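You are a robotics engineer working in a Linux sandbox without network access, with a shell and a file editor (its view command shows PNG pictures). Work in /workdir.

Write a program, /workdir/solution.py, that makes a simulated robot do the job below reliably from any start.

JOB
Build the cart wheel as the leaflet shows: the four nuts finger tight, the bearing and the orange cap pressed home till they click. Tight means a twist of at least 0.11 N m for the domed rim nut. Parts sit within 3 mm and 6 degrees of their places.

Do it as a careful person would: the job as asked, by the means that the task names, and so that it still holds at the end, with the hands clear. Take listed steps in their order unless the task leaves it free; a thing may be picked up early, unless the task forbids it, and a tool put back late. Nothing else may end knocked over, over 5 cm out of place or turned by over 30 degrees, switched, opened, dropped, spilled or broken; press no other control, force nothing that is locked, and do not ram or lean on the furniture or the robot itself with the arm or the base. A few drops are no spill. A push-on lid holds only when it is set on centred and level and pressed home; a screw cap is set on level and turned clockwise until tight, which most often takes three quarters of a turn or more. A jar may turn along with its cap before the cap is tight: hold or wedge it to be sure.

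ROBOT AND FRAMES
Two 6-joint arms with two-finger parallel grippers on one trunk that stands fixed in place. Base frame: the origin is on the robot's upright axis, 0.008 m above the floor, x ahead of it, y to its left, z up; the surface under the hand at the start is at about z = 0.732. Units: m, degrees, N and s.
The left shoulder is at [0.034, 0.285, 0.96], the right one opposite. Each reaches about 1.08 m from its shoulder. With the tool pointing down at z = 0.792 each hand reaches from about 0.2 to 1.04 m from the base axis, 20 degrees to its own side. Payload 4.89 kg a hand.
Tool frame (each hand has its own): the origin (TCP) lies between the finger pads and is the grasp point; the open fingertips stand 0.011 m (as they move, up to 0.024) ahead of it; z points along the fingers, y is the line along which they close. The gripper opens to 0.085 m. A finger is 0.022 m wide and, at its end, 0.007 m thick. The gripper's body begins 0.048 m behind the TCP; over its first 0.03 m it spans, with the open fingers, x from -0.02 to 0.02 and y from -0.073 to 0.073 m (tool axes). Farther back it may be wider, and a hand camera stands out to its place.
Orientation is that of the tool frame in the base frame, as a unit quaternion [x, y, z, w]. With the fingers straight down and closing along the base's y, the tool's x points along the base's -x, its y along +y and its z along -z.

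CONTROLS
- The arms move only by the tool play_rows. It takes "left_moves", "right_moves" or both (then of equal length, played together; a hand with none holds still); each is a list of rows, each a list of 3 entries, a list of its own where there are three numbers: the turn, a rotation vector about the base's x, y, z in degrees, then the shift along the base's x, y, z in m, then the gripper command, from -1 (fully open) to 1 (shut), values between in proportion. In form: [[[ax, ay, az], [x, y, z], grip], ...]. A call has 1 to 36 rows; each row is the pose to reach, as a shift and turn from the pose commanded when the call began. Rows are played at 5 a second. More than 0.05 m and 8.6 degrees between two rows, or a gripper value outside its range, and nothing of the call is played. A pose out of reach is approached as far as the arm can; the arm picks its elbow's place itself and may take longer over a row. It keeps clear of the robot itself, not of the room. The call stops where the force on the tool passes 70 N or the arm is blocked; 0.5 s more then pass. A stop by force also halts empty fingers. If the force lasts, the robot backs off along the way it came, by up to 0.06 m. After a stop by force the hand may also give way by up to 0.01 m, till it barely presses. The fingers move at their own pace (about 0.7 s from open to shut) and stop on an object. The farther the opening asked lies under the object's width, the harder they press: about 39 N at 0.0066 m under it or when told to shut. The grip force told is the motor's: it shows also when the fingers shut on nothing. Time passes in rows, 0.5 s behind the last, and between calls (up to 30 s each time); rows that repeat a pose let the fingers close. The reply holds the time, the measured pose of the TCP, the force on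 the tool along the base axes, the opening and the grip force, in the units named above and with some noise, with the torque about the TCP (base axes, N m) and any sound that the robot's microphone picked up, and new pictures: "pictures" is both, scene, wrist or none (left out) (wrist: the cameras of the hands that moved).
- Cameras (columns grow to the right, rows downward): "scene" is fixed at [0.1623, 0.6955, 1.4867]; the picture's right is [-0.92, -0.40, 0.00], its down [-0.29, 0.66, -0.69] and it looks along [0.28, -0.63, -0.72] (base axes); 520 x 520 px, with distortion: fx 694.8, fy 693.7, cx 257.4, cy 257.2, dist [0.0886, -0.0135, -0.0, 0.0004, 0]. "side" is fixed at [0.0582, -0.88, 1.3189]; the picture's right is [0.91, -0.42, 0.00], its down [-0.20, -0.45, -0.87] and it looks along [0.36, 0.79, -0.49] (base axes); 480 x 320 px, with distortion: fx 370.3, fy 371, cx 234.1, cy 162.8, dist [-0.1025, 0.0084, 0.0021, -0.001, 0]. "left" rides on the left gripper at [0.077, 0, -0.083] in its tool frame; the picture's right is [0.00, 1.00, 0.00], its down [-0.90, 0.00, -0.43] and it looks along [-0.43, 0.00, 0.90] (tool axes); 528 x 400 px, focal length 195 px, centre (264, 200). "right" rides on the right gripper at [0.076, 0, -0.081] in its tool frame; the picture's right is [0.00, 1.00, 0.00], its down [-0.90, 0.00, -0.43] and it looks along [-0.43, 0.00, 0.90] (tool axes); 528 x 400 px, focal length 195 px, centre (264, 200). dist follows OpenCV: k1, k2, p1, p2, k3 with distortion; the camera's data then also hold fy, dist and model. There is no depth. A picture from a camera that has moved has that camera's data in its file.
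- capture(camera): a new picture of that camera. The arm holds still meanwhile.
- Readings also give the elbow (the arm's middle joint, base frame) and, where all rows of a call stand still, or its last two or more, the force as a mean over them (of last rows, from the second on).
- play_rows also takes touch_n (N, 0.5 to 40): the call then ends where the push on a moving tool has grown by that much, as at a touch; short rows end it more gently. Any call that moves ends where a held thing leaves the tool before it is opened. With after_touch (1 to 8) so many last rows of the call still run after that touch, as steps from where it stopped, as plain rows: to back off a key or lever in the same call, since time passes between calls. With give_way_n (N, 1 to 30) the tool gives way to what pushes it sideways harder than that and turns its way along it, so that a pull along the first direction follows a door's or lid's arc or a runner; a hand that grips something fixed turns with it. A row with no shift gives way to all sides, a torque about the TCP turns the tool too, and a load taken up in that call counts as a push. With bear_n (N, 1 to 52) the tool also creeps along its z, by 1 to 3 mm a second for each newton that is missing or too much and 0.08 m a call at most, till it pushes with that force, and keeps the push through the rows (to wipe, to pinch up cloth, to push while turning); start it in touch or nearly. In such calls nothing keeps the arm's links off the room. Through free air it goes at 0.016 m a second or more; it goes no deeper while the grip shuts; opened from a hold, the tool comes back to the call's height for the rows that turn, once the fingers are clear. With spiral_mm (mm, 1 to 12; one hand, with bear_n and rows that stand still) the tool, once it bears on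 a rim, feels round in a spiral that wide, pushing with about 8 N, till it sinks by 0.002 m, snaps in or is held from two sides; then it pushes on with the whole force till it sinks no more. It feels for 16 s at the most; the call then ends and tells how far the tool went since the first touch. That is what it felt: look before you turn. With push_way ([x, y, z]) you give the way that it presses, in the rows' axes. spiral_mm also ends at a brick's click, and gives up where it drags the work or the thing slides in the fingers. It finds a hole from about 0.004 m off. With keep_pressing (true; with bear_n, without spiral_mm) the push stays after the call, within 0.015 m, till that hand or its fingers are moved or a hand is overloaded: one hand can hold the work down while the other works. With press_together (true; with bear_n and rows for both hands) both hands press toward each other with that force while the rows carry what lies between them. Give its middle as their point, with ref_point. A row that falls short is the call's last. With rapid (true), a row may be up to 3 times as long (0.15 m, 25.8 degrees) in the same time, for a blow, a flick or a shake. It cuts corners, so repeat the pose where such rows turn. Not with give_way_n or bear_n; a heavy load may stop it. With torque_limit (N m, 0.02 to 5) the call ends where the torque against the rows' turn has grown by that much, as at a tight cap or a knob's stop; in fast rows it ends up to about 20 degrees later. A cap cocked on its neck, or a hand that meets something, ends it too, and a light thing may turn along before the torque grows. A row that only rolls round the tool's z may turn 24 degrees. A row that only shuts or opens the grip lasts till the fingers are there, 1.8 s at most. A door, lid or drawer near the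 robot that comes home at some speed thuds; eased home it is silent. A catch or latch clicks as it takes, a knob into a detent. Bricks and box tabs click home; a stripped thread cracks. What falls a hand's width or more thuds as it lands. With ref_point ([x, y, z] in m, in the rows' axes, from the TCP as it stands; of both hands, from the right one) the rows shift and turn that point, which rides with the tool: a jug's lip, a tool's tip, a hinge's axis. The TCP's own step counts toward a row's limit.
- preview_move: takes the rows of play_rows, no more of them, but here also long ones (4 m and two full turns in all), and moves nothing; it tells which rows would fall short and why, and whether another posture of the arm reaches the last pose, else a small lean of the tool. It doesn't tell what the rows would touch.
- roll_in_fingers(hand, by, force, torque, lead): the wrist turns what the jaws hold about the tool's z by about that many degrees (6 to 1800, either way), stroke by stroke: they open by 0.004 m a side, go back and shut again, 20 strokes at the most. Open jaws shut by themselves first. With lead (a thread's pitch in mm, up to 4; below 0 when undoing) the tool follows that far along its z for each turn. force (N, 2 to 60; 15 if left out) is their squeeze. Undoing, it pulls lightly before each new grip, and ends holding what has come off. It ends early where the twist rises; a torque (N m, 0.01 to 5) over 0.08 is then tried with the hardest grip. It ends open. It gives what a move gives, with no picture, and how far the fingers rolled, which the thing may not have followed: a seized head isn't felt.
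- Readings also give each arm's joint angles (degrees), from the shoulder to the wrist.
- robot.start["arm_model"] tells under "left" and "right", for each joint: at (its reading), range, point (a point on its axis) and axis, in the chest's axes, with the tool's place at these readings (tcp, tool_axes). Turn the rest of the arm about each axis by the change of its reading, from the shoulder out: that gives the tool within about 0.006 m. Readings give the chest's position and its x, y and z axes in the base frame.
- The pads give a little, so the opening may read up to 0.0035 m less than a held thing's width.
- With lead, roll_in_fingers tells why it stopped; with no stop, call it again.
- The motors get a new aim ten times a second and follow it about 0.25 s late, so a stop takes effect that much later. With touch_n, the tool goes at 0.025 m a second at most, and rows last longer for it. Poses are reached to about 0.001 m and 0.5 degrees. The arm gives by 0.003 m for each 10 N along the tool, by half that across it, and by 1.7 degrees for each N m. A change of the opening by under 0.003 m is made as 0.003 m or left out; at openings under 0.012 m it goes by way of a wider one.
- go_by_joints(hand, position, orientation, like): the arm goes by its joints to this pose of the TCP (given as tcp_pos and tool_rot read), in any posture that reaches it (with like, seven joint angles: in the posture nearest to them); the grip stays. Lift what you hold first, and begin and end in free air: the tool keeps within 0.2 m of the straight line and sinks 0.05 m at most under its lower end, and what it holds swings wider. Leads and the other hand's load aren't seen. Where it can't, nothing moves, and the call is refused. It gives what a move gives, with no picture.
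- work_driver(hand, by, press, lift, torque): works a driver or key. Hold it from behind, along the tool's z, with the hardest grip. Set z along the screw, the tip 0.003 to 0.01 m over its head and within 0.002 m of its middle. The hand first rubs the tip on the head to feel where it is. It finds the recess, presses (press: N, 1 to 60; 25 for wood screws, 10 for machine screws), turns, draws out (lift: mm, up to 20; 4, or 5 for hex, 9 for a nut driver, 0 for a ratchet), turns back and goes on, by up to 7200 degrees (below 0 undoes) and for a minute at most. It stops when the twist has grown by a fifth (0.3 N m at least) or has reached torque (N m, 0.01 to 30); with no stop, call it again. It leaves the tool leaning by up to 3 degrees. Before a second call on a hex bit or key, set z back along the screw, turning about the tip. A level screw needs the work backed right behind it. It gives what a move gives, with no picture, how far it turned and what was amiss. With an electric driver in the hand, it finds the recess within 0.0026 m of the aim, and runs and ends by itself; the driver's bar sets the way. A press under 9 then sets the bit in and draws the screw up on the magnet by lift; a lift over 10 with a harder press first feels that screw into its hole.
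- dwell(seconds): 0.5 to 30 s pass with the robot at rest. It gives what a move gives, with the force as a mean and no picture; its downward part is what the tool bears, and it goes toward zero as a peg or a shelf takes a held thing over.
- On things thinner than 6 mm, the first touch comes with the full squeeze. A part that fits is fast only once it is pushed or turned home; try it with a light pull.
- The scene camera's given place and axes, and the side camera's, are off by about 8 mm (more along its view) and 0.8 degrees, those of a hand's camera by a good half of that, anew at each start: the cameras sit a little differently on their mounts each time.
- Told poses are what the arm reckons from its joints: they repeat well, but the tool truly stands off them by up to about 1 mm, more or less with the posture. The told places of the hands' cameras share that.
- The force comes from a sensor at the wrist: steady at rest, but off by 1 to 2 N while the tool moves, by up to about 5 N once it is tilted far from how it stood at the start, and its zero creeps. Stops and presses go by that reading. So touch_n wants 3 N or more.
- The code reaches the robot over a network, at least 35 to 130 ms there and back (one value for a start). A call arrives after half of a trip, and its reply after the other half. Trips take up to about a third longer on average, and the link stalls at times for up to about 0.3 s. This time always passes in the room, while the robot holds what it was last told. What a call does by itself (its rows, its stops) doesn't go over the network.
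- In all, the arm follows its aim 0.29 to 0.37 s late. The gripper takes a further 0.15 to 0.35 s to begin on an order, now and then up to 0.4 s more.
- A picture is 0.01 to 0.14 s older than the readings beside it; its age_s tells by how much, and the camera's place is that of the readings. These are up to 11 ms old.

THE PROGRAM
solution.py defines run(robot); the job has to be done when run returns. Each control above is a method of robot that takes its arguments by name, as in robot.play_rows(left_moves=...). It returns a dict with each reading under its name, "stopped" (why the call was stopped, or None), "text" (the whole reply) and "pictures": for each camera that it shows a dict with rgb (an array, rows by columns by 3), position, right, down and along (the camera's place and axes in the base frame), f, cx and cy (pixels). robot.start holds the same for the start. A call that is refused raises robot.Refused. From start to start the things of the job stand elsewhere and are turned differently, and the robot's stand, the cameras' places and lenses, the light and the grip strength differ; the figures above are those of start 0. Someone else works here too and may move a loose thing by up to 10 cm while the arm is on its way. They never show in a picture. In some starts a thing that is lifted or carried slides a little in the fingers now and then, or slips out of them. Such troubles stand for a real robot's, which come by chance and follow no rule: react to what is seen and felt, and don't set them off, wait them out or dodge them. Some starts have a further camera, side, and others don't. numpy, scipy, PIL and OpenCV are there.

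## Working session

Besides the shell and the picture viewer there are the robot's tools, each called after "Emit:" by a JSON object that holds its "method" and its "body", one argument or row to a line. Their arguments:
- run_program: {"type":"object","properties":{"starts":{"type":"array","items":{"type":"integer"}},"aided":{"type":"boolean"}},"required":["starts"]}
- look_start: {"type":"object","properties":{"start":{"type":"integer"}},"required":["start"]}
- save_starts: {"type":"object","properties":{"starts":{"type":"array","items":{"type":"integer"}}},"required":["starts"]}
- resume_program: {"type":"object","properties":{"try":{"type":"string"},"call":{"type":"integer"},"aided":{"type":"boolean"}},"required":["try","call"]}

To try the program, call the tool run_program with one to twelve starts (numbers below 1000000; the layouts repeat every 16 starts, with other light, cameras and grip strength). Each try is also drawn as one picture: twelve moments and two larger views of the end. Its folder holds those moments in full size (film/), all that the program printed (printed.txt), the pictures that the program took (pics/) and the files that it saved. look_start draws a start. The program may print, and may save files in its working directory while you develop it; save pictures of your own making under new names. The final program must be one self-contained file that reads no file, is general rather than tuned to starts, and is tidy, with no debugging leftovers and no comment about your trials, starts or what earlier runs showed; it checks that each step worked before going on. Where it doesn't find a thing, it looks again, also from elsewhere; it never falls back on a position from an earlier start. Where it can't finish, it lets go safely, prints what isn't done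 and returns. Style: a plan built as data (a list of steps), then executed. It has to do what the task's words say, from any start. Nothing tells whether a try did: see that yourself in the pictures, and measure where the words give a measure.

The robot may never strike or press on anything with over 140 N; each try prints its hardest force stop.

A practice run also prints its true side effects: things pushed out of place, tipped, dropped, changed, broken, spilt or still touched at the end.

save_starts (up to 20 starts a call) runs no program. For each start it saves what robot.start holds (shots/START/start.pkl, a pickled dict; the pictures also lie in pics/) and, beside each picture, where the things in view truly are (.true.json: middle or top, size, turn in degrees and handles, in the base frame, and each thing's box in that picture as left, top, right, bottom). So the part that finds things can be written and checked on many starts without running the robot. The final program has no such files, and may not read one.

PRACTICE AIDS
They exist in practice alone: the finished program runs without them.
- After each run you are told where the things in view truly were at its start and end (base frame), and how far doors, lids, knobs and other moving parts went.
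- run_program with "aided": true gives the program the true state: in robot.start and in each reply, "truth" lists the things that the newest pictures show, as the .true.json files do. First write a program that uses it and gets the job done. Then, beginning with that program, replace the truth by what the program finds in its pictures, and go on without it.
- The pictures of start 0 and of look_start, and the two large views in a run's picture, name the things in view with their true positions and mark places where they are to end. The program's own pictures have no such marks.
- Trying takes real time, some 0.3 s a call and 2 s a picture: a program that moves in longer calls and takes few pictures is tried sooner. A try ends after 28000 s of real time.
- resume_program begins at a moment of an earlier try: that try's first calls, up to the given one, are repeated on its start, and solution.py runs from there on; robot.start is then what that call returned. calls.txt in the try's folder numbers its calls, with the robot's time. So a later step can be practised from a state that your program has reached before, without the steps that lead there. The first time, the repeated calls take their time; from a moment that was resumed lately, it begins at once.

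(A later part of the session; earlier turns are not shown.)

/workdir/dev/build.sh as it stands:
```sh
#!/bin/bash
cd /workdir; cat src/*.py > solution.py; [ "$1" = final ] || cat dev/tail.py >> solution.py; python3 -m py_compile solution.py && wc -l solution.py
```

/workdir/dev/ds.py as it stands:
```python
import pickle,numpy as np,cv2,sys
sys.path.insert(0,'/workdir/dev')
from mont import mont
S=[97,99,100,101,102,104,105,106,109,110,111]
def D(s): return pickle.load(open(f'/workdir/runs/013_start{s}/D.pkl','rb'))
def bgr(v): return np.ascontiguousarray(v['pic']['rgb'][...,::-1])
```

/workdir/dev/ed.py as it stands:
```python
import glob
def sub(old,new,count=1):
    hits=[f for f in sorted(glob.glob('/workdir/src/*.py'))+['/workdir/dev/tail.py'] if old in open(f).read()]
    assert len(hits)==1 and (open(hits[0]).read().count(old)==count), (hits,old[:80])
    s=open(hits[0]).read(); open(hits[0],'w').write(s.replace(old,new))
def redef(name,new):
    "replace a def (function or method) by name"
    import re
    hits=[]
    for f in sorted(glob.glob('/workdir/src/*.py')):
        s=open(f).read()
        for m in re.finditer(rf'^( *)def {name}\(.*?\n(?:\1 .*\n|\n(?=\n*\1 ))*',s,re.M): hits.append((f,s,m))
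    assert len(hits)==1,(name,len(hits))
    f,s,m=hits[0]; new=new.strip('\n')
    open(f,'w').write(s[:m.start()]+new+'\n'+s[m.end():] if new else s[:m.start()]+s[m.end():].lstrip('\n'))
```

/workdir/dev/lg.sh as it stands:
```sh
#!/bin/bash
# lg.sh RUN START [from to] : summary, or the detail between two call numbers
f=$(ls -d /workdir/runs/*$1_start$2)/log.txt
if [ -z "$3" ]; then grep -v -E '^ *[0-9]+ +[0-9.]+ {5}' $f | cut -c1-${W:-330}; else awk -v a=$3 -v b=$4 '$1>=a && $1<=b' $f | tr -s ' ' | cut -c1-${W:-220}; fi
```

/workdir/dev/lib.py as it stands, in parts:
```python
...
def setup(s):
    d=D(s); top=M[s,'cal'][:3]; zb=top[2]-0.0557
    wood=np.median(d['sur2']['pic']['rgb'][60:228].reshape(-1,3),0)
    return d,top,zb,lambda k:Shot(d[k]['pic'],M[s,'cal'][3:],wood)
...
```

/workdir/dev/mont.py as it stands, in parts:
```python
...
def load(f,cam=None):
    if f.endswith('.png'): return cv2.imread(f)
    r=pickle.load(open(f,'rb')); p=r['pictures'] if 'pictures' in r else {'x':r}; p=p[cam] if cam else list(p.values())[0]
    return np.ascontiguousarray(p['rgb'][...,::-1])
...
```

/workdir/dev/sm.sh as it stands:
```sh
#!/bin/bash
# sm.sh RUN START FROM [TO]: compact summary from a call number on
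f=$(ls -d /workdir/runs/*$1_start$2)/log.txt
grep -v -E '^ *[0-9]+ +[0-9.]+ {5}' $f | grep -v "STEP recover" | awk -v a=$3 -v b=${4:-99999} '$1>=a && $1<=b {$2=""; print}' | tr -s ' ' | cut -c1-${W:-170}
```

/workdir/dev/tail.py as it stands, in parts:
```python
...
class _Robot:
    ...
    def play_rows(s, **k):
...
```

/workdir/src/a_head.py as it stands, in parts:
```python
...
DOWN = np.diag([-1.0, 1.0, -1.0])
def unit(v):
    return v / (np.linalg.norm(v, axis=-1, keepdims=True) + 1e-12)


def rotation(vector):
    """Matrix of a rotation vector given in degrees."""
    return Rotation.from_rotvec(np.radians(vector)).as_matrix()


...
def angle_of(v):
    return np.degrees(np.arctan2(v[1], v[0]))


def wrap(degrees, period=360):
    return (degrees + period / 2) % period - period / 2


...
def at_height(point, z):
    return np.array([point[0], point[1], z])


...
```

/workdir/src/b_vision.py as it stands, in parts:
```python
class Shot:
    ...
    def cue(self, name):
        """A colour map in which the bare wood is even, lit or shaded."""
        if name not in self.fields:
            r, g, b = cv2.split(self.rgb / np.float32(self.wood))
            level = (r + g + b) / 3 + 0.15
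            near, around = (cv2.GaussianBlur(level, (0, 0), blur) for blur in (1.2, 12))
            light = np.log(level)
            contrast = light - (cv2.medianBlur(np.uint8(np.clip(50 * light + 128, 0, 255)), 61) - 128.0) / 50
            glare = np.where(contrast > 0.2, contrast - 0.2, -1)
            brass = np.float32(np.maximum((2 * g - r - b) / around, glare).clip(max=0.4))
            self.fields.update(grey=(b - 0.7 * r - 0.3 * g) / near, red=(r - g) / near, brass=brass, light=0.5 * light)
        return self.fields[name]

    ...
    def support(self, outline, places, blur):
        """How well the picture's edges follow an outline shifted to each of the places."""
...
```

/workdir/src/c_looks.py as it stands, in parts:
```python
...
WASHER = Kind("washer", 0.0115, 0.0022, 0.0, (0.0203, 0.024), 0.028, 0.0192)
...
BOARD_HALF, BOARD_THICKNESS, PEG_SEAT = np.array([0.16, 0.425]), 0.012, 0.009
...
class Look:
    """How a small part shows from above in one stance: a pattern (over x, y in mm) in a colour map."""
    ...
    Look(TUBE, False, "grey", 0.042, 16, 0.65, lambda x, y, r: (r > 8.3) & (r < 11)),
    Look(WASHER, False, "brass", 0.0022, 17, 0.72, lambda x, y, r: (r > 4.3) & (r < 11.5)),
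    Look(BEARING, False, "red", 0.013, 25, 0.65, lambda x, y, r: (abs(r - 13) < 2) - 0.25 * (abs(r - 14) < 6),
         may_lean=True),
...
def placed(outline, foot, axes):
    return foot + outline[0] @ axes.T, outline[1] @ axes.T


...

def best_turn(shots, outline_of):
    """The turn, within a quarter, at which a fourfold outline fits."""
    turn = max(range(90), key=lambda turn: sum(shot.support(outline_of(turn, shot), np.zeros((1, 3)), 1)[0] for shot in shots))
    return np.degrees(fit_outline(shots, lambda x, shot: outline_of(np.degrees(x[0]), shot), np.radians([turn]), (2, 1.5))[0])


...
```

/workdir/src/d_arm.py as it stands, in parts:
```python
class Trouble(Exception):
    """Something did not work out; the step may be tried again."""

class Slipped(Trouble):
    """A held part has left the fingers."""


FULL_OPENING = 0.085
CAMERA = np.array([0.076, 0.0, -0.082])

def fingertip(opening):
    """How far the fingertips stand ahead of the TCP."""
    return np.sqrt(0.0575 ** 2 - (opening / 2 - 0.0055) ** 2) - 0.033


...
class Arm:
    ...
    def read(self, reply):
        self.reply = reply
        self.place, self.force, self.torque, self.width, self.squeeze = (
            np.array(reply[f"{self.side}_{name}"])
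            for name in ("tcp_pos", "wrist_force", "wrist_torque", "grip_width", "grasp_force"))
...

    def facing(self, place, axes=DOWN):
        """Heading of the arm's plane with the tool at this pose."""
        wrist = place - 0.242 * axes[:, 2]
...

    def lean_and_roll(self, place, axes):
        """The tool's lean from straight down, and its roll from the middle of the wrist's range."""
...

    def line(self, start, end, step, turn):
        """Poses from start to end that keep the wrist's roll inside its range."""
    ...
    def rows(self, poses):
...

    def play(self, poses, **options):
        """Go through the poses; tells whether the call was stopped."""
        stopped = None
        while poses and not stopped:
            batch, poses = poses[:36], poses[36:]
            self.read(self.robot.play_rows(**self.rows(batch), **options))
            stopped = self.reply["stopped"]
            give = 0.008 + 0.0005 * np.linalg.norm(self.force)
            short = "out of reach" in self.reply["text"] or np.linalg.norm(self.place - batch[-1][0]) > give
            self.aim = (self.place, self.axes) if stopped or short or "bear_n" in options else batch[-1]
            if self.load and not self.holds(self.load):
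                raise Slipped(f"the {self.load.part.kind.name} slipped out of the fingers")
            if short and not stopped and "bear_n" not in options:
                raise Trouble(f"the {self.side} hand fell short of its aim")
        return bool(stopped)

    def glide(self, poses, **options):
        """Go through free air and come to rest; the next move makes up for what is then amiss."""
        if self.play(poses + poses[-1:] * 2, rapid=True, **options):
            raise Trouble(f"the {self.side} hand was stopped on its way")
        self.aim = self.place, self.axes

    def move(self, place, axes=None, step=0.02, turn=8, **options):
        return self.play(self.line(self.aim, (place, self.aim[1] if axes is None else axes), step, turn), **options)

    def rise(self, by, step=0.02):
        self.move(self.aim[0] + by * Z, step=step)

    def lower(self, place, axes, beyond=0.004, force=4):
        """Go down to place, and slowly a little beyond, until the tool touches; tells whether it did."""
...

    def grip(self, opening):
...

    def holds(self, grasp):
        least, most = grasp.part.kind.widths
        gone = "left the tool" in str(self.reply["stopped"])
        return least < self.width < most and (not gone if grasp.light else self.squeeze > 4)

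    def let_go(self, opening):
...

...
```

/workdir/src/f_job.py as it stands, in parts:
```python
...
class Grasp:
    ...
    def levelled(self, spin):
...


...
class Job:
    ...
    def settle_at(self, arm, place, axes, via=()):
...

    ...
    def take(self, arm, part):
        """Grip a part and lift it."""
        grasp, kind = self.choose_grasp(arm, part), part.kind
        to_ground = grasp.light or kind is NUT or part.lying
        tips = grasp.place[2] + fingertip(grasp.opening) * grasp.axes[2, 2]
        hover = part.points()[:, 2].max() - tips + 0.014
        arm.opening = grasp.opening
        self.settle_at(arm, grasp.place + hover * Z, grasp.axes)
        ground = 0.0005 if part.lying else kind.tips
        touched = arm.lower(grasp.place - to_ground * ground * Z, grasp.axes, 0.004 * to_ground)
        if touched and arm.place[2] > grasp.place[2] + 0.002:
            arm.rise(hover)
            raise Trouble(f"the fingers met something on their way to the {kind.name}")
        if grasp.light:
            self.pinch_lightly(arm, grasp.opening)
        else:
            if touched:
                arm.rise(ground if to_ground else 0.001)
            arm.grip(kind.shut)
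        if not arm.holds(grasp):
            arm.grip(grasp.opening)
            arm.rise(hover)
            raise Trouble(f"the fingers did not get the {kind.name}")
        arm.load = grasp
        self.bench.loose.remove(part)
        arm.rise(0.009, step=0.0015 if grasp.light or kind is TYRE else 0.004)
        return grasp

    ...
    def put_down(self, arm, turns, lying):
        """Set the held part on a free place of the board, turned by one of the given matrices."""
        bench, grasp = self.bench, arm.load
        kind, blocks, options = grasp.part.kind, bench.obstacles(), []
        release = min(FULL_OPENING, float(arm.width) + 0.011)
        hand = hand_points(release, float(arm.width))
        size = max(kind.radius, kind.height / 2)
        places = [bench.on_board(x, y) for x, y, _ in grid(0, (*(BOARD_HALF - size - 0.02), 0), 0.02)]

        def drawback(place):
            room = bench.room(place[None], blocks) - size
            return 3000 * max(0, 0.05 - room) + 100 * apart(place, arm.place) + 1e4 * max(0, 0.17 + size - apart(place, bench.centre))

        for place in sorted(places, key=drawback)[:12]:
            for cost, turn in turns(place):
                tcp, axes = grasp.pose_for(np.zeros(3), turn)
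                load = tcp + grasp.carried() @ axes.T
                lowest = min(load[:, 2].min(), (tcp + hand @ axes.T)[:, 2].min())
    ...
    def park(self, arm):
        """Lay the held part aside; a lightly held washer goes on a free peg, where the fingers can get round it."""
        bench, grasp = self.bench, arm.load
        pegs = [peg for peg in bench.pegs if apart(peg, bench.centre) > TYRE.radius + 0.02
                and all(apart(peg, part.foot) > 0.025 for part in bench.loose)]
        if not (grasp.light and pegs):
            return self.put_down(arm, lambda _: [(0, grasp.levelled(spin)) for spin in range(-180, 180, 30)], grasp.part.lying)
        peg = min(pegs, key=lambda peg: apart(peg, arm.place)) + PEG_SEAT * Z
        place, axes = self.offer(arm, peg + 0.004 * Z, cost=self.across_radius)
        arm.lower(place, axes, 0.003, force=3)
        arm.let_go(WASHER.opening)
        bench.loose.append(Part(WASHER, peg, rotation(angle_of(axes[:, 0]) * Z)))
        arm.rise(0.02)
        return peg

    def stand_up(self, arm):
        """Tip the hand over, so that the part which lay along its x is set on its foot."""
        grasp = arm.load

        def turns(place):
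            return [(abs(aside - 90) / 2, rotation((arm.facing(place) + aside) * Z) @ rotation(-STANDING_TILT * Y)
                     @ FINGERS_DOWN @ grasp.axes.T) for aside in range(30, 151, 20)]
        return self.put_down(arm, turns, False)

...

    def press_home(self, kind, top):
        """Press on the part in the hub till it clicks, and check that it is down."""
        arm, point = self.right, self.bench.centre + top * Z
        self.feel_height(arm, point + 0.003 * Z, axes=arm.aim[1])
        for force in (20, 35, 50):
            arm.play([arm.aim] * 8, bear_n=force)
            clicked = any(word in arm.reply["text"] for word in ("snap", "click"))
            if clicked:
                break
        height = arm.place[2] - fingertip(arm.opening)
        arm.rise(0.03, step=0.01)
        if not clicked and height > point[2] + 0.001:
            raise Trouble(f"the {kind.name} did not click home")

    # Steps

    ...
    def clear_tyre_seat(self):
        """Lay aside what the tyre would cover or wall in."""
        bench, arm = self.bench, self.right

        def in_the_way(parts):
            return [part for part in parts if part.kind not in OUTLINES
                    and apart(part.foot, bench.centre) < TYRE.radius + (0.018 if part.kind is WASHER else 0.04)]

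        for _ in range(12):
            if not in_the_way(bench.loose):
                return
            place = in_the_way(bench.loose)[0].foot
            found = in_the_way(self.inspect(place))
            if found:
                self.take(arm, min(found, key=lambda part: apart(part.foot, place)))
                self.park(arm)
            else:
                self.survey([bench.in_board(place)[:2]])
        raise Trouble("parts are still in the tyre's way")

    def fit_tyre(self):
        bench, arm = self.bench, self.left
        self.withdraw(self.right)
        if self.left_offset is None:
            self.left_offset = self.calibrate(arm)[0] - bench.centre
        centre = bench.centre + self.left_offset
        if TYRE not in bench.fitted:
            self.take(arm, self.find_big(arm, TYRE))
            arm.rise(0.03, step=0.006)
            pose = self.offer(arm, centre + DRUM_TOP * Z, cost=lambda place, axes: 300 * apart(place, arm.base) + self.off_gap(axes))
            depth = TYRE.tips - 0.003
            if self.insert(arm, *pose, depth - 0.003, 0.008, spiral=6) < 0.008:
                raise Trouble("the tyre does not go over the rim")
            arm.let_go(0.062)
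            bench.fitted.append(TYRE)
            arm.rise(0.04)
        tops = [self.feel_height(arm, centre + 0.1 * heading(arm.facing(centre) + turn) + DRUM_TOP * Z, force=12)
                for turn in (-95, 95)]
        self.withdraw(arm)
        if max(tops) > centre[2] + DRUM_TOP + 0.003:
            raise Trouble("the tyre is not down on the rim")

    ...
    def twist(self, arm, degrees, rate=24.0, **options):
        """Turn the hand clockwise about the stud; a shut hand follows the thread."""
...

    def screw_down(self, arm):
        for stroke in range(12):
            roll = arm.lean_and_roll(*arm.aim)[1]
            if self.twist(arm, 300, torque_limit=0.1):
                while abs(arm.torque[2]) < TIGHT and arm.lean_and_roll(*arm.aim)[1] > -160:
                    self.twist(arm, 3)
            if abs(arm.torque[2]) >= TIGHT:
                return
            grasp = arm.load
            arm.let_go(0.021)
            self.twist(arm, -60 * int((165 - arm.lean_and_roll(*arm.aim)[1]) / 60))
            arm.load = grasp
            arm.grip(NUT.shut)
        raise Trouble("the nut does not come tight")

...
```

View /tmp/a.png

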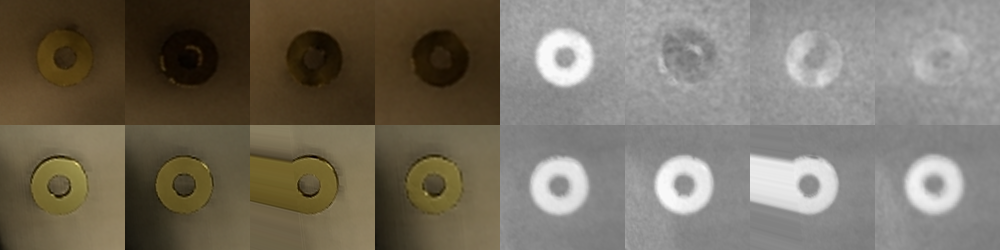

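```bash
cd /workdir/dev; python3 - <<'EOF'
from ed import *
sub("""            glare = np.where(contrast > 0.2, contrast - 0.2, -1)
            brass = np.float32(np.maximum((2 * g - r - b) / around, glare).clip(max=0.4))
            self.fields.update(grey=(b - 0.7 * r - 0.3 * g) / near, red=(r - g) / near, brass=brass, light=0.5 * light)
""","""            brass = np.maximum((2 * g - r - b) / around, contrast - 0.2).clip(max=0.4)
            self.fields.update(grey=(b - 0.7 * r - 0.3 * g) / near, red=(r - g) / near, light=0.5 * light,
                               brass=brass, mirror=np.maximum(brass, -contrast - 0.1).clip(max=0.35))
""")
sub("""            contrast = light - (cv2.medianBlur(np.uint8(np.clip(50 * light + 128, 0, 255)), 61) - 128.0) / 50
""","""            contrast = light - np.float32(cv2.medianBlur(np.uint8(np.clip(50 * light + 100, 0, 255)), 61)) / 50 + 2
""")
sub("""    Look(WASHER, False, "brass", 0.0022, 17, 0.72, lambda x, y, r: (r > 4.3) & (r < 11.5)),
""","""    Look(WASHER, False, "brass", 0.0022, 17, 0.75, lambda x, y, r: (r > 4.3) & (r < 11.5)),
    Look(WASHER, False, "mirror", 0.0022, 17, 0.8, lambda x, y, r: (r > 4.3) & (r < 11.5)),
""")
EOF
python3 t10.py 023,024; ./build.sh
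```

```text
('washer', False) 48 min [  0.6    0.02   0.18 -15.48] mean [ 0.92  0.63  0.5  -0.34] max [0.97 0.97 1.91 1.78]
('nut', True) 9 min [ 0.9   0.05  0.24 -0.96] mean [ 0.93  0.13  0.66 -0.25] max [0.96 0.2  1.18 0.47]
('nut', False) 7 min [0.79 0.12 0.71 0.06] mean [0.82 0.16 1.04 1.13] max [0.87 0.21 1.89 2.91]
1359 solution.py
```

Emit:
{"method": "run_program", "body": {
  "starts": [97,104],
  "aided": true
}}

```text
start 97: the program ran to its end; ended at 1570 s after 933 calls; force stops 0; side effects: none; picture: runs/025_start97/film.png
truly, at the start (base frame, m): flat-free tyre middle [0.527, 0.362, 0.774], turned 14.0 degrees; rim face plate middle [0.603, -0.207, 0.755], turned -64.0 degrees; bearing spacer tube middle [0.434, -0.446, 0.746], turned 8.0 degrees; rim washer middle [0.38, 0.122, 0.758], turned -84.0 degrees; rim washer middle [0.386, 0.061, 0.758], turned -84.0 degrees; rim washer middle [0.392, -0.001, 0.758], turned -84.0 degrees; rim washer middle [0.398, -0.063, 0.758], turned -84.0 degrees; wheel bearing middle [0.665, -0.395, 0.749], turned 7.0 degrees; hub dust cap middle [0.512, -0.458, 0.742], turned 66.0 degrees; domed rim nut middle [0.377, -0.324, 0.742], turned 100.0 degrees; domed rim nut middle [0.401, -0.218, 0.754], turned 78.0 degrees; domed rim nut middle [0.453, -0.098, 0.754], turned -13.0 degrees; domed rim nut middle [0.41, -0.373, 0.754], turned 138.0 degrees; wheel rim middle [0.518, 0.03, 0.786], turned -84.0 degrees; cart wheel kit board middle [0.518, 0.03, 0.752], turned -84.0 degrees; cart wheel leaflet middle [0.825, 0.156, 0.869], turned -83.0 degrees
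truly, at the end (base frame, m): flat-free tyre middle [0.516, 0.031, 0.777], turned -30.0 degrees; rim face plate middle [0.517, 0.031, 0.811], turned -84.0 degrees; bearing spacer tube middle [0.518, 0.031, 0.791], turned 12.0 degrees; rim washer middle [0.552, 0.073, 0.808], turned -15.0 degrees; rim washer middle [0.483, -0.011, 0.808], turned -99.0 degrees; rim washer middle [0.559, -0.003, 0.808], turned 22.0 degrees; rim washer middle [0.475, 0.065, 0.808], turned -145.0 degrees; wheel bearing middle [0.518, 0.031, 0.82], turned 7.0 degrees; hub dust cap middle [0.518, 0.031, 0.825], turned 65.0 degrees; domed rim nut middle [0.56, -0.003, 0.817], turned -88.0 degrees; domed rim nut middle [0.484, -0.011, 0.817], turned 3.0 degrees; domed rim nut middle [0.552, 0.073, 0.817], turned 61.0 degrees; domed rim nut middle [0.476, 0.065, 0.817], turned 67.0 degrees
The wheel is built.

start 104: the program ran to its end; ended at 1122 s after 651 calls; force stops 1, the hardest at 70 N; side effects: none; picture: runs/025_start104/film.png
truly, at the start (base frame, m): flat-free tyre middle [0.435, 0.259, 0.768], turned -167.0 degrees; rim face plate middle [0.582, -0.255, 0.749], turned -68.0 degrees; bearing spacer tube middle [0.508, -0.394, 0.763], turned -76.0 degrees; rim washer middle [0.377, 0.087, 0.752], turned -88.0 degrees; rim washer middle [0.379, 0.025, 0.752], turned -88.0 degrees; rim washer middle [0.382, -0.037, 0.752], turned -88.0 degrees; rim washer middle [0.385, -0.099, 0.752], turned -88.0 degrees; wheel bearing middle [0.57, -0.477, 0.737], turned -158.0 degrees; hub dust cap middle [0.364, -0.312, 0.748], turned -38.0 degrees; domed rim nut middle [0.325, -0.116, 0.737], turned -118.0 degrees; domed rim nut middle [0.374, -0.371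, 0.749], turned 46.0 degrees; domed rim nut middle [0.514, -0.12, 0.749], turned -136.0 degrees; domed rim nut middle [0.421, -0.462, 0.737], turned -87.0 degrees; wheel rim middle [0.509, -0.012, 0.78], turned -88.0 degrees; cart wheel leaflet middle [0.865, 0.0, 0.863], turned -79.0 degrees; cart wheel kit board middle [0.509, -0.012, 0.746], turned -88.0 degrees
truly, at the end (base frame, m): flat-free tyre middle [0.509, -0.012, 0.771], turned 115.0 degrees; rim face plate middle [0.509, -0.012, 0.805], turned -88.0 degrees; bearing spacer tube middle [0.509, -0.012, 0.785], turned -70.0 degrees; rim washer middle [0.47, 0.025, 0.802], turned -73.0 degrees; rim washer middle [0.472, -0.052, 0.802], turned -58.0 degrees; rim washer middle [0.549, -0.048, 0.802], turned -137.0 degrees; rim washer middle [0.546, 0.027, 0.802], turned -73.0 degrees; wheel bearing middle [0.509, -0.012, 0.814], turned -129.0 degrees; hub dust cap middle [0.509, -0.012, 0.819], turned -38.0 degrees; domed rim nut middle [0.473, -0.052, 0.812], turned 177.0 degrees; domed rim nut middle [0.47, 0.025, 0.812], turned 4.0 degrees; domed rim nut middle [0.546, 0.027, 0.812], turned 1.0 degrees; domed rim nut middle [0.549, -0.049, 0.812], turned 158.0 degrees
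The wheel is built.
```

View /workdir/runs/025_start104/film.png

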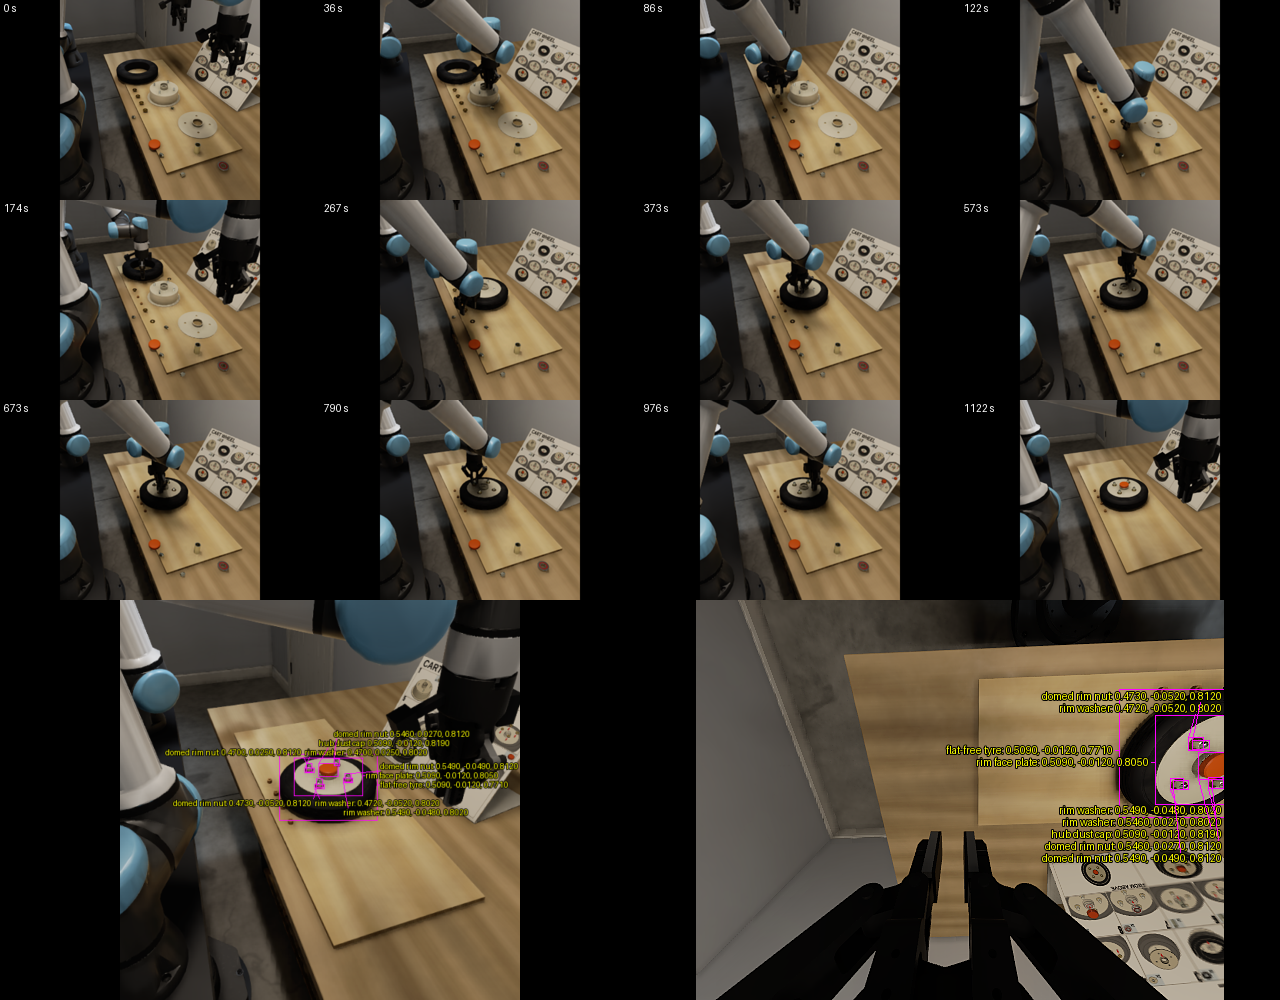

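```bash
cd /workdir; for s in 97 104; do grep -E "TROUBLE|STEP fit|passed" runs/025_start$s/log.txt | awk '{$2="";printf "%s;", $0}' | tr -s ' ' | sed 's/STEP fit_//g' | cut -c1-1500; echo; done; n=$(grep "STEP fit_tube" runs/025_start104/log.txt | head -1 | awk '{print $1}'); W=200 dev/lg.sh 025 104 $n 999 | grep -v -E "travel|settle|take"
```

```text
79 tyre;115 plate;141 washer 0;158 washer 1;175 washer 2;187 TROUBLE fit_washer the fingers did not get the washer;187 washer 2;212 TROUBLE fit_washer the washer slipped out of the fingers;214 washer 2;258 washer 3;285 TROUBLE fit_washer the fingers did not get the washer;285 washer 3;323 nut 0;385 nut 2;448 nut 1;544 TROUBLE fit_nut the nut does not come upright into the hand;544 nut 1;640 TROUBLE fit_nut the nut does not come upright into the hand;640 nut 1;669 TROUBLE fit_nut the nut slipped out of the fingers;671 nut 1;743 nut 3;796 tube;824 TROUBLE fit_tube the spacer tube slipped out of the fingers;826 tube;851 bearing;888 cap;910 TROUBLE fit_cap the right hand fell short of its aim;910 cap;917 TROUBLE fit_cap the right hand fell short of its aim;917 cap;924 TROUBLE fit_cap the right hand fell short of its aim;924 cap;

79 tyre;98 TROUBLE fit_tyre the fingers met something on their way to the tyre;98 tyre;130 TROUBLE fit_tyre the tyre is not down on the rim;130 tyre;140 plate;165 washer 0;182 washer 1;199 washer 2;239 washer 3;249 grip<pinch_lightly r 1 [-119.7 -158.7 25.9] F [0. 1. 2.] Tz=-0.01 w=11.3/0 the force on the tool passed its limit at 70 N (;264 TROUBLE fit_washer the fingers did not get the washer;264 washer 3;283 TROUBLE fit_washer the washer slipped out of the fingers;285 washer 3;306 nut 0;370 nut 2;434 nut 1;496 nut 3;579 tube;596 bearing;619 cap;642 TROUBLE fit_cap the right hand fell short of its aim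;642 cap;

 579 994.6 measure_wheel [509.2 -11.7 742.2] 43.0 err [0.2 0.3 0.2] -4.0
 579 994.6 STEP fit_tube
 583 1001.0 inspect <tube [ -19. -380. 0.] lean=0 s=0.91 err=[-0.3 0.6 0.2] dyaw=76 tilt=0>
 584 1001.0 choose_grasp rough=False lean=0 roll=14 open=32
 589 1009.4 move<rise r 3 [ -18.8 -380. 63.3] F [ 0. -0. -2.] Tz=0.01 w=21.2/40 held[-0.4 0.2 0.3] tilt=1 
 593 1017.1 lower<insert r 7 [ 0.5 0.1 126.2] F [ 0. -0. -1.] Tz=0.02 w=21.2/41 held[0.4 0.2 0.2] tilt=0 
 594 1020.2 lower<insert r 11 [ 0.5 0.4 99.9] F [ 0. -0. -0.] Tz=0.03 w=21.2/41 held[ 0.4 -0.1 -0.1] tilt=0 the force on the tool changed by as much as was 
 594 1020.2 insert 30.4 of 30.0
 595 1021.7 grip<let_go r 1 [ 0.5 0.4 99.9] F [ 0. 0. -1.] Tz=0.03 w=31.9/0 
 596 1022.7 move<rise r 2 [ 0.6 0.4 124.4] F [ 1. 0. -1.] Tz=0.02 w=31.9/0 
 596 1022.7 STEP fit_bearing
 600 1029.3 inspect <bearing [ 39. -466. -12.] lean=0 s=0.95 err=[-0.2 0.4 0.2] dyaw=158 tilt=0>
 601 1029.3 choose_grasp rough=False lean=0 roll=-9 open=50
 606 1038.6 move<rise r 3 [ 39.2 -466.4 25.6] F [ 0. -0. -1.] Tz=0.0 w=39.7/40 held[-0.3 -0.3 0.7] tilt=0 
 610 1046.7 lower<insert r 7 [ 0.1 0.7 102.9] F [ 1. -1. -0.] Tz=0.03 w=39.7/40 held[-1. -0.1 -0. ] tilt=0 the force on the tool changed by as much as was 
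 611 1052.1 insert<set_in_hub r 4 [-0.6 0.3 97.5] F [ 0. -0. 1.] Tz=0.02 w=39.7/40 held[-0.5 0.3 0.6] tilt=1 the right tool went since the first touch: [-0.0 it sank and bears again, or is held from t
 611 1052.1 insert 7.2 of 6.0
 612 1053.3 grip<let_go r 1 [-0.6 0.3 97.5] F [ 1. -0. -0.] Tz=0.02 w=50.5/0 
 613 1054.4 move<rise r 2 [ -0.6 0.2 122.4] F [ 1. -1. -1.] Tz=0.0 w=50.5/0 
 616 1059.9 lower<feel_height r 11 [ -0.2 0.4 103.4] F [ 1. -0. 0.] Tz=0.03 w=14.5/0 the force on the tool changed by as much as was 
 616 1059.9 feel_height 78.9
 617 1062.2 press_home<fit_bearing r 8 [ 0.2 0.7 103. ] F [-4. -4. 19.] Tz=0.02 w=14.8/2 
 618 1065.2 press_home<fit_bearing r 8 [ 0.1 1.7 100.5] F [-10. -4. 36.] Tz=0.0 w=22.3/11 heard: snap 
 619 1066.3 move<rise r 4 [ -0.4 0.2 110.9] F [ 1. -0. -0.] Tz=0.0 w=14.5/0 the held thing left the tool; the commanded pose 
 619 1066.3 STEP fit_cap
 623 1072.3 inspect <cap [-158. -292. 0.] lean=0 s=0.97 err=[0.2 0.4 0.2] dyaw=38 tilt=0>
 624 1072.3 choose_grasp rough=False lean=0 roll=5 open=57
 629 1081.4 move<rise r 3 [-158.9 -291.5 35. ] F [ 0. -0. -1.] Tz=0.0 w=46.4/40 held[-0.2 0. 0.6] tilt=0 
 633 1088.7 lower<insert r 7 [-0.4 0.5 97.7] F [ 0. -0. -0.] Tz=0.02 w=46.4/40 held[-0.5 -0.1 0.3] tilt=0 
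 634 1090.0 lower<insert r 3 [-0.4 0.5 97.7] F [ 0. -0. -0.] Tz=0.03 w=46.4/40 held[-0.5 -0.1 0.3] tilt=0 the force on the tool changed by as much as was 
 634 1090.0 insert 3.9 of 4.0
 635 1091.5 grip<let_go r 1 [-0.4 0.5 97.6] F [ 0. -0. -1.] Tz=0.03 w=56.8/0 
 636 1092.5 move<rise r 2 [ -0.2 0.6 122.2] F [ 0. -0. -1.] Tz=0.01 w=57.1/0 
 639 1097.5 lower<feel_height r 11 [ 0.2 1.3 108.1] F [ 0. -0. -0.] Tz=0.02 w=13.9/0 the force on the tool changed by as much as was 
 639 1097.5 feel_height 83.6
 640 1099.7 press_home<fit_cap r 8 [ 0.4 1.4 107.6] F [-4. -3. 20.] Tz=-0.01 w=13.9/1 
 641 1102.0 press_home<fit_cap r 8 [ 0.2 1.1 106.7] F [-8. -5. 35.] Tz=-0.01 w=14.8/3 heard: snap 
 642 1103.5 move<rise r 4 [ -0.1 1.1 120.9] F [ 0. -0. -1.] Tz=-0.01 w=13.9/0 
 642 1103.5 TROUBLE fit_cap the right hand fell short of its aim
 642 1103.5 STEP recover
 642 1103.5 STEP fit_cap
 645 1108.7 lower<feel_height r 11 [ 0. 0.3 106.9] F [ 0. -0. 1.] Tz=0.04 w=13.9/0 the force on the tool changed by as much as was 
 645 1108.7 feel_height 82.4
 646 1111.0 press_home<fit_cap r 8 [ -0. 0.5 106.7] F [-4. -3. 21.] Tz=0.01 w=13.9/1 
 647 1113.3 press_home<fit_cap r 8 [ 0.1 0.8 106.6] F [-7. -5. 35.] Tz=-0.01 w=14.8/4 
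 648 1116.3 press_home<fit_cap r 8 [ 0.2 0.7 106.5] F [-11. -8. 50.] Tz=0.01 w=13.6/10 
 649 1117.8 move<rise r 4 [ 0.3 0.9 114.4] F [ 0. -0. -1.] Tz=0.01 w=14.5/0 the held thing left the tool; the commanded pose 
 649 1117.8 STEP hands_clear
 650 1118.7 move<rise r 1 [ 0.2 0.9 144.4] F [ 1. -0. -1.] Tz=0.0 w=14.5/0 
 651 1122.0 END cpu=39
```

```bash
cd /workdir; for s in 97 104; do grep -E "grip<pinch|TROUBLE fit_washer|choose_grasp rough=True|lower<park" runs/025_start$s/log.txt | sed -E 's/.*grip<pinch.*\[.* ([0-9.]+) *\] F .* ([0-9.-]+)\.\] .*w=([^ ]*).*/\3(\2)/; s/.*TROUBLE.*/FAIL/; s/.*choose.*/\n/; s/.*lower<park.*/PEG/' | grep -v -E '^2[78]\.' | tr '\n' ' ' | sed 's/   */\n/g'; echo; done; W=160 dev/sm.sh 025 97 448 500; W=170 dev/lg.sh 025 104 97 98;  W=170 dev/lg.sh 025 104 117 139 | grep -v glide
```

```text
21.2/4(1) FAIL
20.8/8(8) 22.0/0(-0) 22.0/0(-1) 20.8/0(-0) 20.8/0(-0) 20.8/0(-0) 20.8/3(-0) FAIL
21.6/0(6) 21.2/0(-0) 21.2/2(0) PEG
20.8/6(8) 21.2/0(-0) 21.2/0(-1) 21.2/0(-0) 20.4/0(0) 20.4/1(1) 20.4/0(-0) FAIL
21.2/2(7) PEG


22.3/4(6) PEG
11.3/0(2) 21.2/0(-1) 20.3/0(-1) 20.3/0(-1) 20.3/0(-1) 19.1/0(-0) 19.1/0(-0) FAIL
21.2/0(10) 21.2/0(-0) 21.2/3(-0) PEG FAIL

448 STEP fit_nut 1
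452 inspect <nut lying [-175. -339. -12.] lean=0 s=0.92 err=[-0.2 -0.1 -0.5] dyaw=-93 tilt=90>
453 choose_grasp rough=True lean=0 roll=15 open=24
468 inspect <nut lying [-119. -319. 0.] lean=0 s=0.93 err=[ 0.3 -0. -0.5] dyaw=-91 tilt=90>
469 choose_grasp rough=True lean=0 roll=8 open=24
484 inspect <nut lying [-120. -320. 0.] lean=0 s=0.94 err=[ 0.4 0.6 -0.5] dyaw=-91 tilt=90>
485 choose_grasp rough=True lean=0 roll=6 open=24
500 inspect <nut lying [-120. -320. 0.] lean=0 s=0.93 err=[-0.2 -0.2 -0.5] dyaw=-90 tilt=90>
 97 149.3 lower<take l 11 [-92. 180.9 66.2] F [ 0. -0. 2.] Tz=0.02 w=75.1/0 the force on the tool changed by as much as was 
 98 150.3 move<rise l 2 [-92.2 181.3 104.1] F [ 0. -0. 0.] Tz=0.01 w=75.1/0 
 98 150.3 TROUBLE fit_tyre the fingers met something on their way to the tyre
 98 150.3 STEP recover
 98 150.3 STEP fit_tyre
 119 181.7 lower<insert l 7 [-99.1 5.9 95.2] F [-0. 0. -5.] Tz=0.01 w=48.7/40 held[-1.5 -0.2 -0.1] tilt=0 
 120 183.8 lower<insert l 7 [-99.5 5.9 79.6] F [ 0. 0. -5.] Tz=0.01 w=48.7/40 held[-0.5 0.3 -0. ] tilt=0 
 120 183.8 insert 19.5 of 17.0
 121 185.1 grip<let_go l 1 [-98.7 5.5 79.6] F [0. 0. 0.] Tz=0.01 w=62.3/0 
 122 186.3 move<rise l 3 [-98.9 5.9 119.2] F [-0. 0. -0.] Tz=-0.01 w=62.3/0 
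 125 190.9 lower<feel_height l 11 [-63.6 -76.8 95.9] F [-2. 0. 6.] Tz=0.01 w=13.6/0 the force on the tool changed by as much as was 
 125 190.9 feel_height 71.4
 128 197.8 lower<feel_height l 11 [48.2 87.8 79.1] F [-0. 0. 2.] Tz=0.0 w=13.6/0 the force on the tool changed by as much as was 
 128 197.8 feel_height 54.6
 129 198.7 move<rise l 1 [ 47.9 88. 108.8] F [ 0. 0. -0.] Tz=0.0 w=13.6/0 
 130 201.8 TROUBLE fit_tyre the tyre is not down on the rim
 130 201.8 STEP recover
 130 201.8 STEP fit_tyre
 131 202.7 move<rise r 1 [ -31.1 -469.6 367.7] F [ 1. 0. -0.] Tz=0.0 w=25.5/0 
 135 212.1 lower<feel_height l 11 [-64.1 -77.4 78.8] F [-0. 0. 2.] Tz=0.03 w=13.6/0 the force on the tool changed by as much as was 
 135 212.1 feel_height 54.3
 138 218.9 lower<feel_height l 10 [48.1 88.4 78.9] F [-0. 0. 2.] Tz=0.02 w=13.6/0 the force on the tool changed by as much as was 
 138 218.9 feel_height 54.4
 139 219.8 move<rise l 1 [ 48.1 88.3 108.7] F [-0. -0. 0.] Tz=0.01 w=13.6/0 
```

```bash
cd /workdir; W=170 dev/sm.sh 025 104 79 112; W=170 dev/lg.sh 025 104 94 96; W=150 dev/lg.sh 025 97 818 832 | grep -v "PIC"; W=170 dev/lg.sh 025 97 875 888 | grep -v glide
```

```text
79 STEP fit_tyre
89 calibrate [508.7 -11.6 741.6] [-1.1 -3.6 0.1 0.2 -9.5 2. ]
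93 find_big <tyre [-62. 276. 0.] lean=0 s=0.93 err=[-0.6 1. 0.2] dyaw=167 tilt=0>
94 choose_grasp rough=False lean=0 roll=3 open=75
98 TROUBLE fit_tyre the fingers met something on their way to the tyre
98 STEP fit_tyre
108 find_big <tyre [-23. 288. 0.] lean=0 s=0.93 err=[0. 0.6 0.2] dyaw=167 tilt=0>
109 choose_grasp rough=False lean=0 roll=-0 open=75
 94 143.4 choose_grasp rough=False lean=0 roll=3 open=75
 95 146.2 glide<travel l 7 [-92. 180.5 81.7] F [0. 0. 1.] Tz=0.02 w=75.1/0 
 96 147.5 glide<settle_at l 3 [-91.6 181.6 81.6] F [0. 0. 1.] Tz=0.03 w=75.1/0 
 818 1365.5 glide<travel r 4 [-101.7 -384.5 79.5] F [ 1. -1. -1.] Tz=0.02 w=32.8/0 
 819 1366.9 glide<settle_at r 3 [-100.9 -383.8 79.8] F [ 1. -1. -1.] Tz=0.01 w=32.8/0 
 820 1369.2 lower<take r 8 [-101.7 -383.6 54. ] F [ 1. -1. -0.] Tz=0.03 w=32.8/0 
 821 1370.7 grip<take r 1 [-101.7 -383.6 54. ] F [ 1. -1. -0.] Tz=0.03 w=22.0/36 
 822 1372.1 move<rise r 3 [-101.1 -384.3 62.8] F [ 1. -1. -2.] Tz=0.01 w=22.0/36 held[-1.2 0.5 -0.9] tilt=179 
 824 1374.3 glide<travel r 18 [ -59.6 -222.9 112.6] F [ 0. -1. -1.] Tz=0.01 w=0.0/29 held[-13.2 -75.8 58.3] tilt=180 the held thing left the tool; the
 824 1374.3 TROUBLE fit_tube the spacer tube slipped out of the fingers
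 824 1374.3 STEP recover
 825 1375.8 grip<let_go r 1 [ -59.6 -222.8 112.6] F [ 0. -1. -1.] Tz=0.01 w=32.0/0 
 826 1376.9 move<rise r 2 [ -59.9 -222.8 132.6] F [ 1. -0. -1.] Tz=0.01 w=32.0/0 
 826 1376.9 STEP fit_tube
 830 1381.7 inspect 
 832 1383.4 survey <tube [ -77. -298. 0.] 0.85>
 875 1449.5 grip<take r 1 [ 101. -379.4 28.9] F [ 1. -1. -0.] Tz=0.02 w=39.6/35 
 876 1450.9 move<rise r 3 [ 100.8 -379.2 37.7] F [ 1. -1. -2.] Tz=-0.01 w=39.6/36 held[ 0.1 -0. 0.1] tilt=0 
 880 1459.0 lower<insert r 7 [ -0.6 0.3 102.7] F [ 2. -1. 0.] Tz=0.01 w=39.6/36 held[ 0.3 -0.2 0.1] tilt=0 the force on the tool changed by as much as was 
 881 1464.4 insert<set_in_hub r 4 [-0.2 -0.4 97.3] F [ 2. -0. 1.] Tz=0.04 w=39.6/36 held[-0.3 0.3 -0.3] tilt=0 the right tool went since the first touch: [0.00 it sank an
 881 1464.4 insert 7.4 of 6.0
 882 1465.7 grip<let_go r 1 [-0.2 -0.4 97.3] F [ 1. -1. -0.] Tz=0.01 w=50.4/0 
 883 1466.9 move<rise r 2 [ 0. 0.2 122.1] F [ 1. -1. -1.] Tz=0.0 w=50.4/0 
 886 1472.1 lower<feel_height r 11 [ -1. 0.6 103.8] F [ 1. -1. 1.] Tz=0.01 w=14.4/0 the force on the tool changed by as much as was 
 886 1472.1 feel_height 79.3
 887 1474.4 press_home<fit_bearing r 8 [ -0.6 1.2 102.4] F [-3. -4. 21.] Tz=0.01 w=11.6/5 heard: snap 
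 888 1475.7 move<rise r 4 [ -1.2 0.5 120.1] F [ 1. -1. -1.] Tz=0.0 w=14.0/0 the held thing left the tool; the commanded pose 
 888 1475.7 STEP fit_cap
```

```bash
cd /workdir/dev; grep -h -o "stopped in row.*" ../runs/020_start0/log.txt | grep "left the" | head -2; python3 - <<'EOF'
from ed import *
redef("play",'''
    def play(self, poses, **options):
        """Go through the poses; tells whether a touch or a twist stopped the hand."""
        while poses:
            batch, poses = poses[:36], poses[36:]
            try:
                self.read(self.robot.play_rows(**self.rows(batch), **options))
            except self.robot.Refused as refusal:
                raise Trouble(f"a move was refused: {refusal}")
            stopped = self.reply["stopped"]
            pushed_to = self.place if stopped else self.place - GIVE * self.force[2] * Z, self.axes
            short = "out of reach" in self.reply["text"] or np.linalg.norm(pushed_to[0] - batch[-1][0]) > 0.012
            self.aim = pushed_to if stopped or short or "bear_n" in options else batch[-1]
            if self.load and not self.holds(self.load):
                raise Trouble(f"the {self.load.part.kind.name} slipped out of the fingers")
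            if stopped and "left the tool" not in stopped:
                return True
            if stopped:
                poses = self.resumed(batch) + poses
            elif short and "bear_n" not in options:
                raise Trouble(f"the {self.side} hand fell short of its aim")
        return False

    def resumed(self, poses):
        """The rest of a move that was cut short because the fingers came off something they had touched."""
        lengths = [np.linalg.norm(place - self.place) + np.linalg.norm(axes - self.axes) / 10 for place, axes in poses]
        rest = poses[int(np.argmin(lengths)):]
        return self.line(self.aim, rest[0], 0.02, 8) + rest[1:]
''')
sub('''class Slipped(Trouble):
    """A held part has left the fingers."""


FULL_OPENING = 0.085
''','''FULL_OPENING, GIVE = 0.085, 0.00045
''')
redef("holds","""
    def holds(self, grasp):
        least, most = grasp.part.kind.widths
        return least < self.width < most and self.squeeze > (0.35 if grasp.light else 4)
""")
redef("pinch_lightly",'''
    def pinch_lightly(self, arm, grasp):
        """A firm grip squeezes out a washer that lies flat: find the opening that barely holds it."""
        aim = 0.0225
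        for _ in range(8):
            arm.rise(-0.003)
            arm.grip(aim)
            if 0.8 < arm.squeeze < 4.8:
                return
            aim += np.clip((arm.squeeze - 2.8) / 7000, -0.0004, 0.0006)
            arm.grip(grasp.opening)
            arm.move(grasp.place + 0.002 * Z, grasp.axes)
            arm.lower(grasp.place, grasp.axes)
''')
sub("self.pinch_lightly(arm, grasp.opening)","self.pinch_lightly(arm, grasp)")
sub("""            return self.put_down(arm, lambda _: [(0, grasp.levelled(spin)) for spin in range(-180, 180, 30)], grasp.part.lying)
""","""            return self.put_down(arm, turns, grasp.part.lying)
""")
sub("""        bench, grasp = self.bench, arm.load
        pegs = [""","""        bench, grasp = self.bench, arm.load

        def turns(place):
            for turn in map(grasp.levelled, range(-180, 180, 30)):
                awkward = abs(wrap(angle_of(-turn @ grasp.part.axes[:, 0]) - arm.facing(place))) > 125
                yield 200 * (grasp.part.lying and awkward), turn

        pegs = [""")
redef("feel_height",'''
    def feel_height(self, arm, point, force=4, hover=0.015):
        """The height at which the shut fingers touch, coming down on a point."""
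        arm.opening = 0
        place = point + fingertip(0) * Z
        turns = [rotation((self.bench.stud_turn + 45 + 90 * k) * Z) @ DOWN for k in range(4)]
        axes = min(turns, key=lambda axes: abs(arm.lean_and_roll(place, axes)[1]))
        self.settle_at(arm, place + hover * Z, axes)
        arm.lower(place, axes, 0.008, force)
        return arm.place[2] - fingertip(0)
''')
redef("press_home",'''
    def press_home(self, kind, top):
        """Press on the part in the hub till it clicks, and check that it is down."""
        arm, point = self.right, self.bench.centre + top * Z
        self.feel_height(arm, point + 0.003 * Z)
        for force in (20, 35, 50):
            arm.play([arm.aim] * 8, bear_n=force)
            clicked = any(word in arm.reply["text"] for word in ("snap", "click"))
            if clicked:
                break
        height = arm.place[2] - fingertip(0)
        arm.move(arm.place + 0.02 * Z, step=0.008)
        if height > point[2] + (0.002 if clicked else 0.0004):
            raise Trouble(f"the {kind.name} did not click home")
''')
sub("DRUM_TOP * Z, force=12)","DRUM_TOP * Z, 12, 0.05)")
sub("""            self.twist(arm, -60 * int((165 - arm.lean_and_roll(*arm.aim)[1]) / 60))
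""","""            self.twist(arm, 30 * on_corners - 60 * int((165 - arm.lean_and_roll(*arm.aim)[1]) / 60))
""")
sub("""            grasp = arm.load
            arm.let_go(0.021)
""","""            grasp, on_corners = arm.load, arm.width > 0.014
            arm.let_go(0.021)
""")
sub("""            roll = arm.lean_and_roll(*arm.aim)[1]
            if self.twist(arm, 300, torque_limit=0.1):
""","""            if self.twist(arm, arm.lean_and_roll(*arm.aim)[1] + 145, torque_limit=0.1):
""")
sub("""        for stroke in range(12):""","""        for _ in range(12):""")
sub('''def best_turn(''','''def board_outline(centre, turn):
    corners = BOARD_HALF * np.array([[1, 1], [-1, 1], [-1, -1], [1, -1], [1, 1]])
    sides = [np.pad(np.linspace(a, b, 30)[1:-1], ((0, 0), (0, 1))) for a, b in zip(corners, corners[1:])]
    return placed((np.vstack(sides), unit(np.vstack([np.gradient(side, axis=0) for side in sides]))), centre, rotation(turn * Z))


def best_turn(''')
EOF
cat > t9.py <<'EOF'
from lib import *
for s in S:
    d,top,zb,sh=setup(s)
    if s==97: print(list(d)[:16])
    W=[t for k in d for t in d[k]['truth'] if 'washer' in t['name']]; W=np.unique([t['centre'] for t in W],axis=0); W=W[np.argsort(W[:,1])]
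    yaw=angle_of(W[-1]-W[0])-90; c=at_height(top,zb); yaw2=wrap(angle_of(W.mean(0)-c)-angle_of(np.array([-128,12])))
    out=[]
    for keys in ([k for k in d if k.startswith('sur')],):
        shots=[sh(k) for k in keys]
        turns=yaw+np.arange(-2,2.01,0.1)
        sc=[sum(x.support(board_outline(c,t),np.zeros((1,3)),1)[0] for x in shots) for t in turns]
        out.append((round(turns[np.argmax(sc)]-yaw2,2),round(max(sc)/len(shots),2)))
    print(s,round(yaw,2),round(yaw2,2),out)
EOF
python3 t9.py
```

```text
stopped in row 1 (right hand): the held thing left the tool; the commanded pose is now the measured one
stopped in row 1 (right hand): the held thing left the tool; the commanded pose is now the measured one
['overL', 'over0', 'over1', 'cal0', 'cal1', 'cal2', 'cal3', 'sur0', 'sur1', 'sur2', 'sur3', 'sur4', 'plate1_0', 'plate1_1', 'nut2_0', 'nut2_1']Traceback (most recent call last):
  File "/workdir/dev/t9.py", line 5, in <module>
    W=[t for k in d for t in d[k]['truth'] if 'washer' in t['name']]; W=np.unique([t['centre'] for t in W],axis=0); W=W[np.argsort(W[:,1])]
                             ~~~~^^^^^^^^^
TypeError: list indices must be integers or slices, not str
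```

```bash
cd /workdir/dev; sed -i "s/for k in d for t in d\[k\]\['truth'\]/for k in list(d)[:12] for t in d[k]['truth']/" t9.py; sed -i "s/W=np.unique(\[t\['centre'\] for t in W\],axis=0); W=W\[np.argsort(W\[:,1\])\]/W=np.array([t['centre'] for t in W]); y0=W[:,1].min(); W=np.array([W[np.round((W[:,1]-y0)\/0.0615)==k].mean(0) for k in range(4)])/; s/for keys in (\[k for k in d if k.startswith('sur')\],)/for keys in ([k for k in d if k.startswith('sur')],['over0','over1'])/; s/print(s,round(yaw,2),round(yaw2,2),out)/print(s,'%.2f %.2f'%(yaw,yaw2),' '.join('%.2f(%.2f)'%o for o in out),'stud %.2f'%wrap(best_turn([sh('cal%d'%k) for k in range(4)],lambda t,x:stud_outline(c,t,x))-45-yaw2,90))/" t9.py; python3 t9.py | tail -11
```

```text
97 5.56 5.63 -0.07(0.25) -0.07(0.43) stud -0.19
99 5.86 5.58 -0.01(0.22) -0.11(0.35) stud -0.05
100 -7.13 -6.75 -0.07(0.21) -0.27(0.37) stud -0.11
101 -2.16 -2.29 -0.07(0.24) -0.17(0.36) stud -0.27
102 -5.86 -6.02 -0.14(0.21) -0.44(0.35) stud -0.39
104 2.46 2.44 0.12(0.24) -0.08(0.51) stud 0.31
105 4.00 3.94 0.05(0.23) -0.25(0.40) stud -0.13
106 -2.46 -2.40 -0.06(0.24) -0.16(0.37) stud -0.06
109 6.51 6.96 -0.15(0.21) -0.15(0.30) stud -0.34
110 6.51 6.43 0.08(0.19) -0.72(0.28) stud 0.66
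111 3.71 3.35 0.16(0.22) 0.16(0.45) stud 0.06
```

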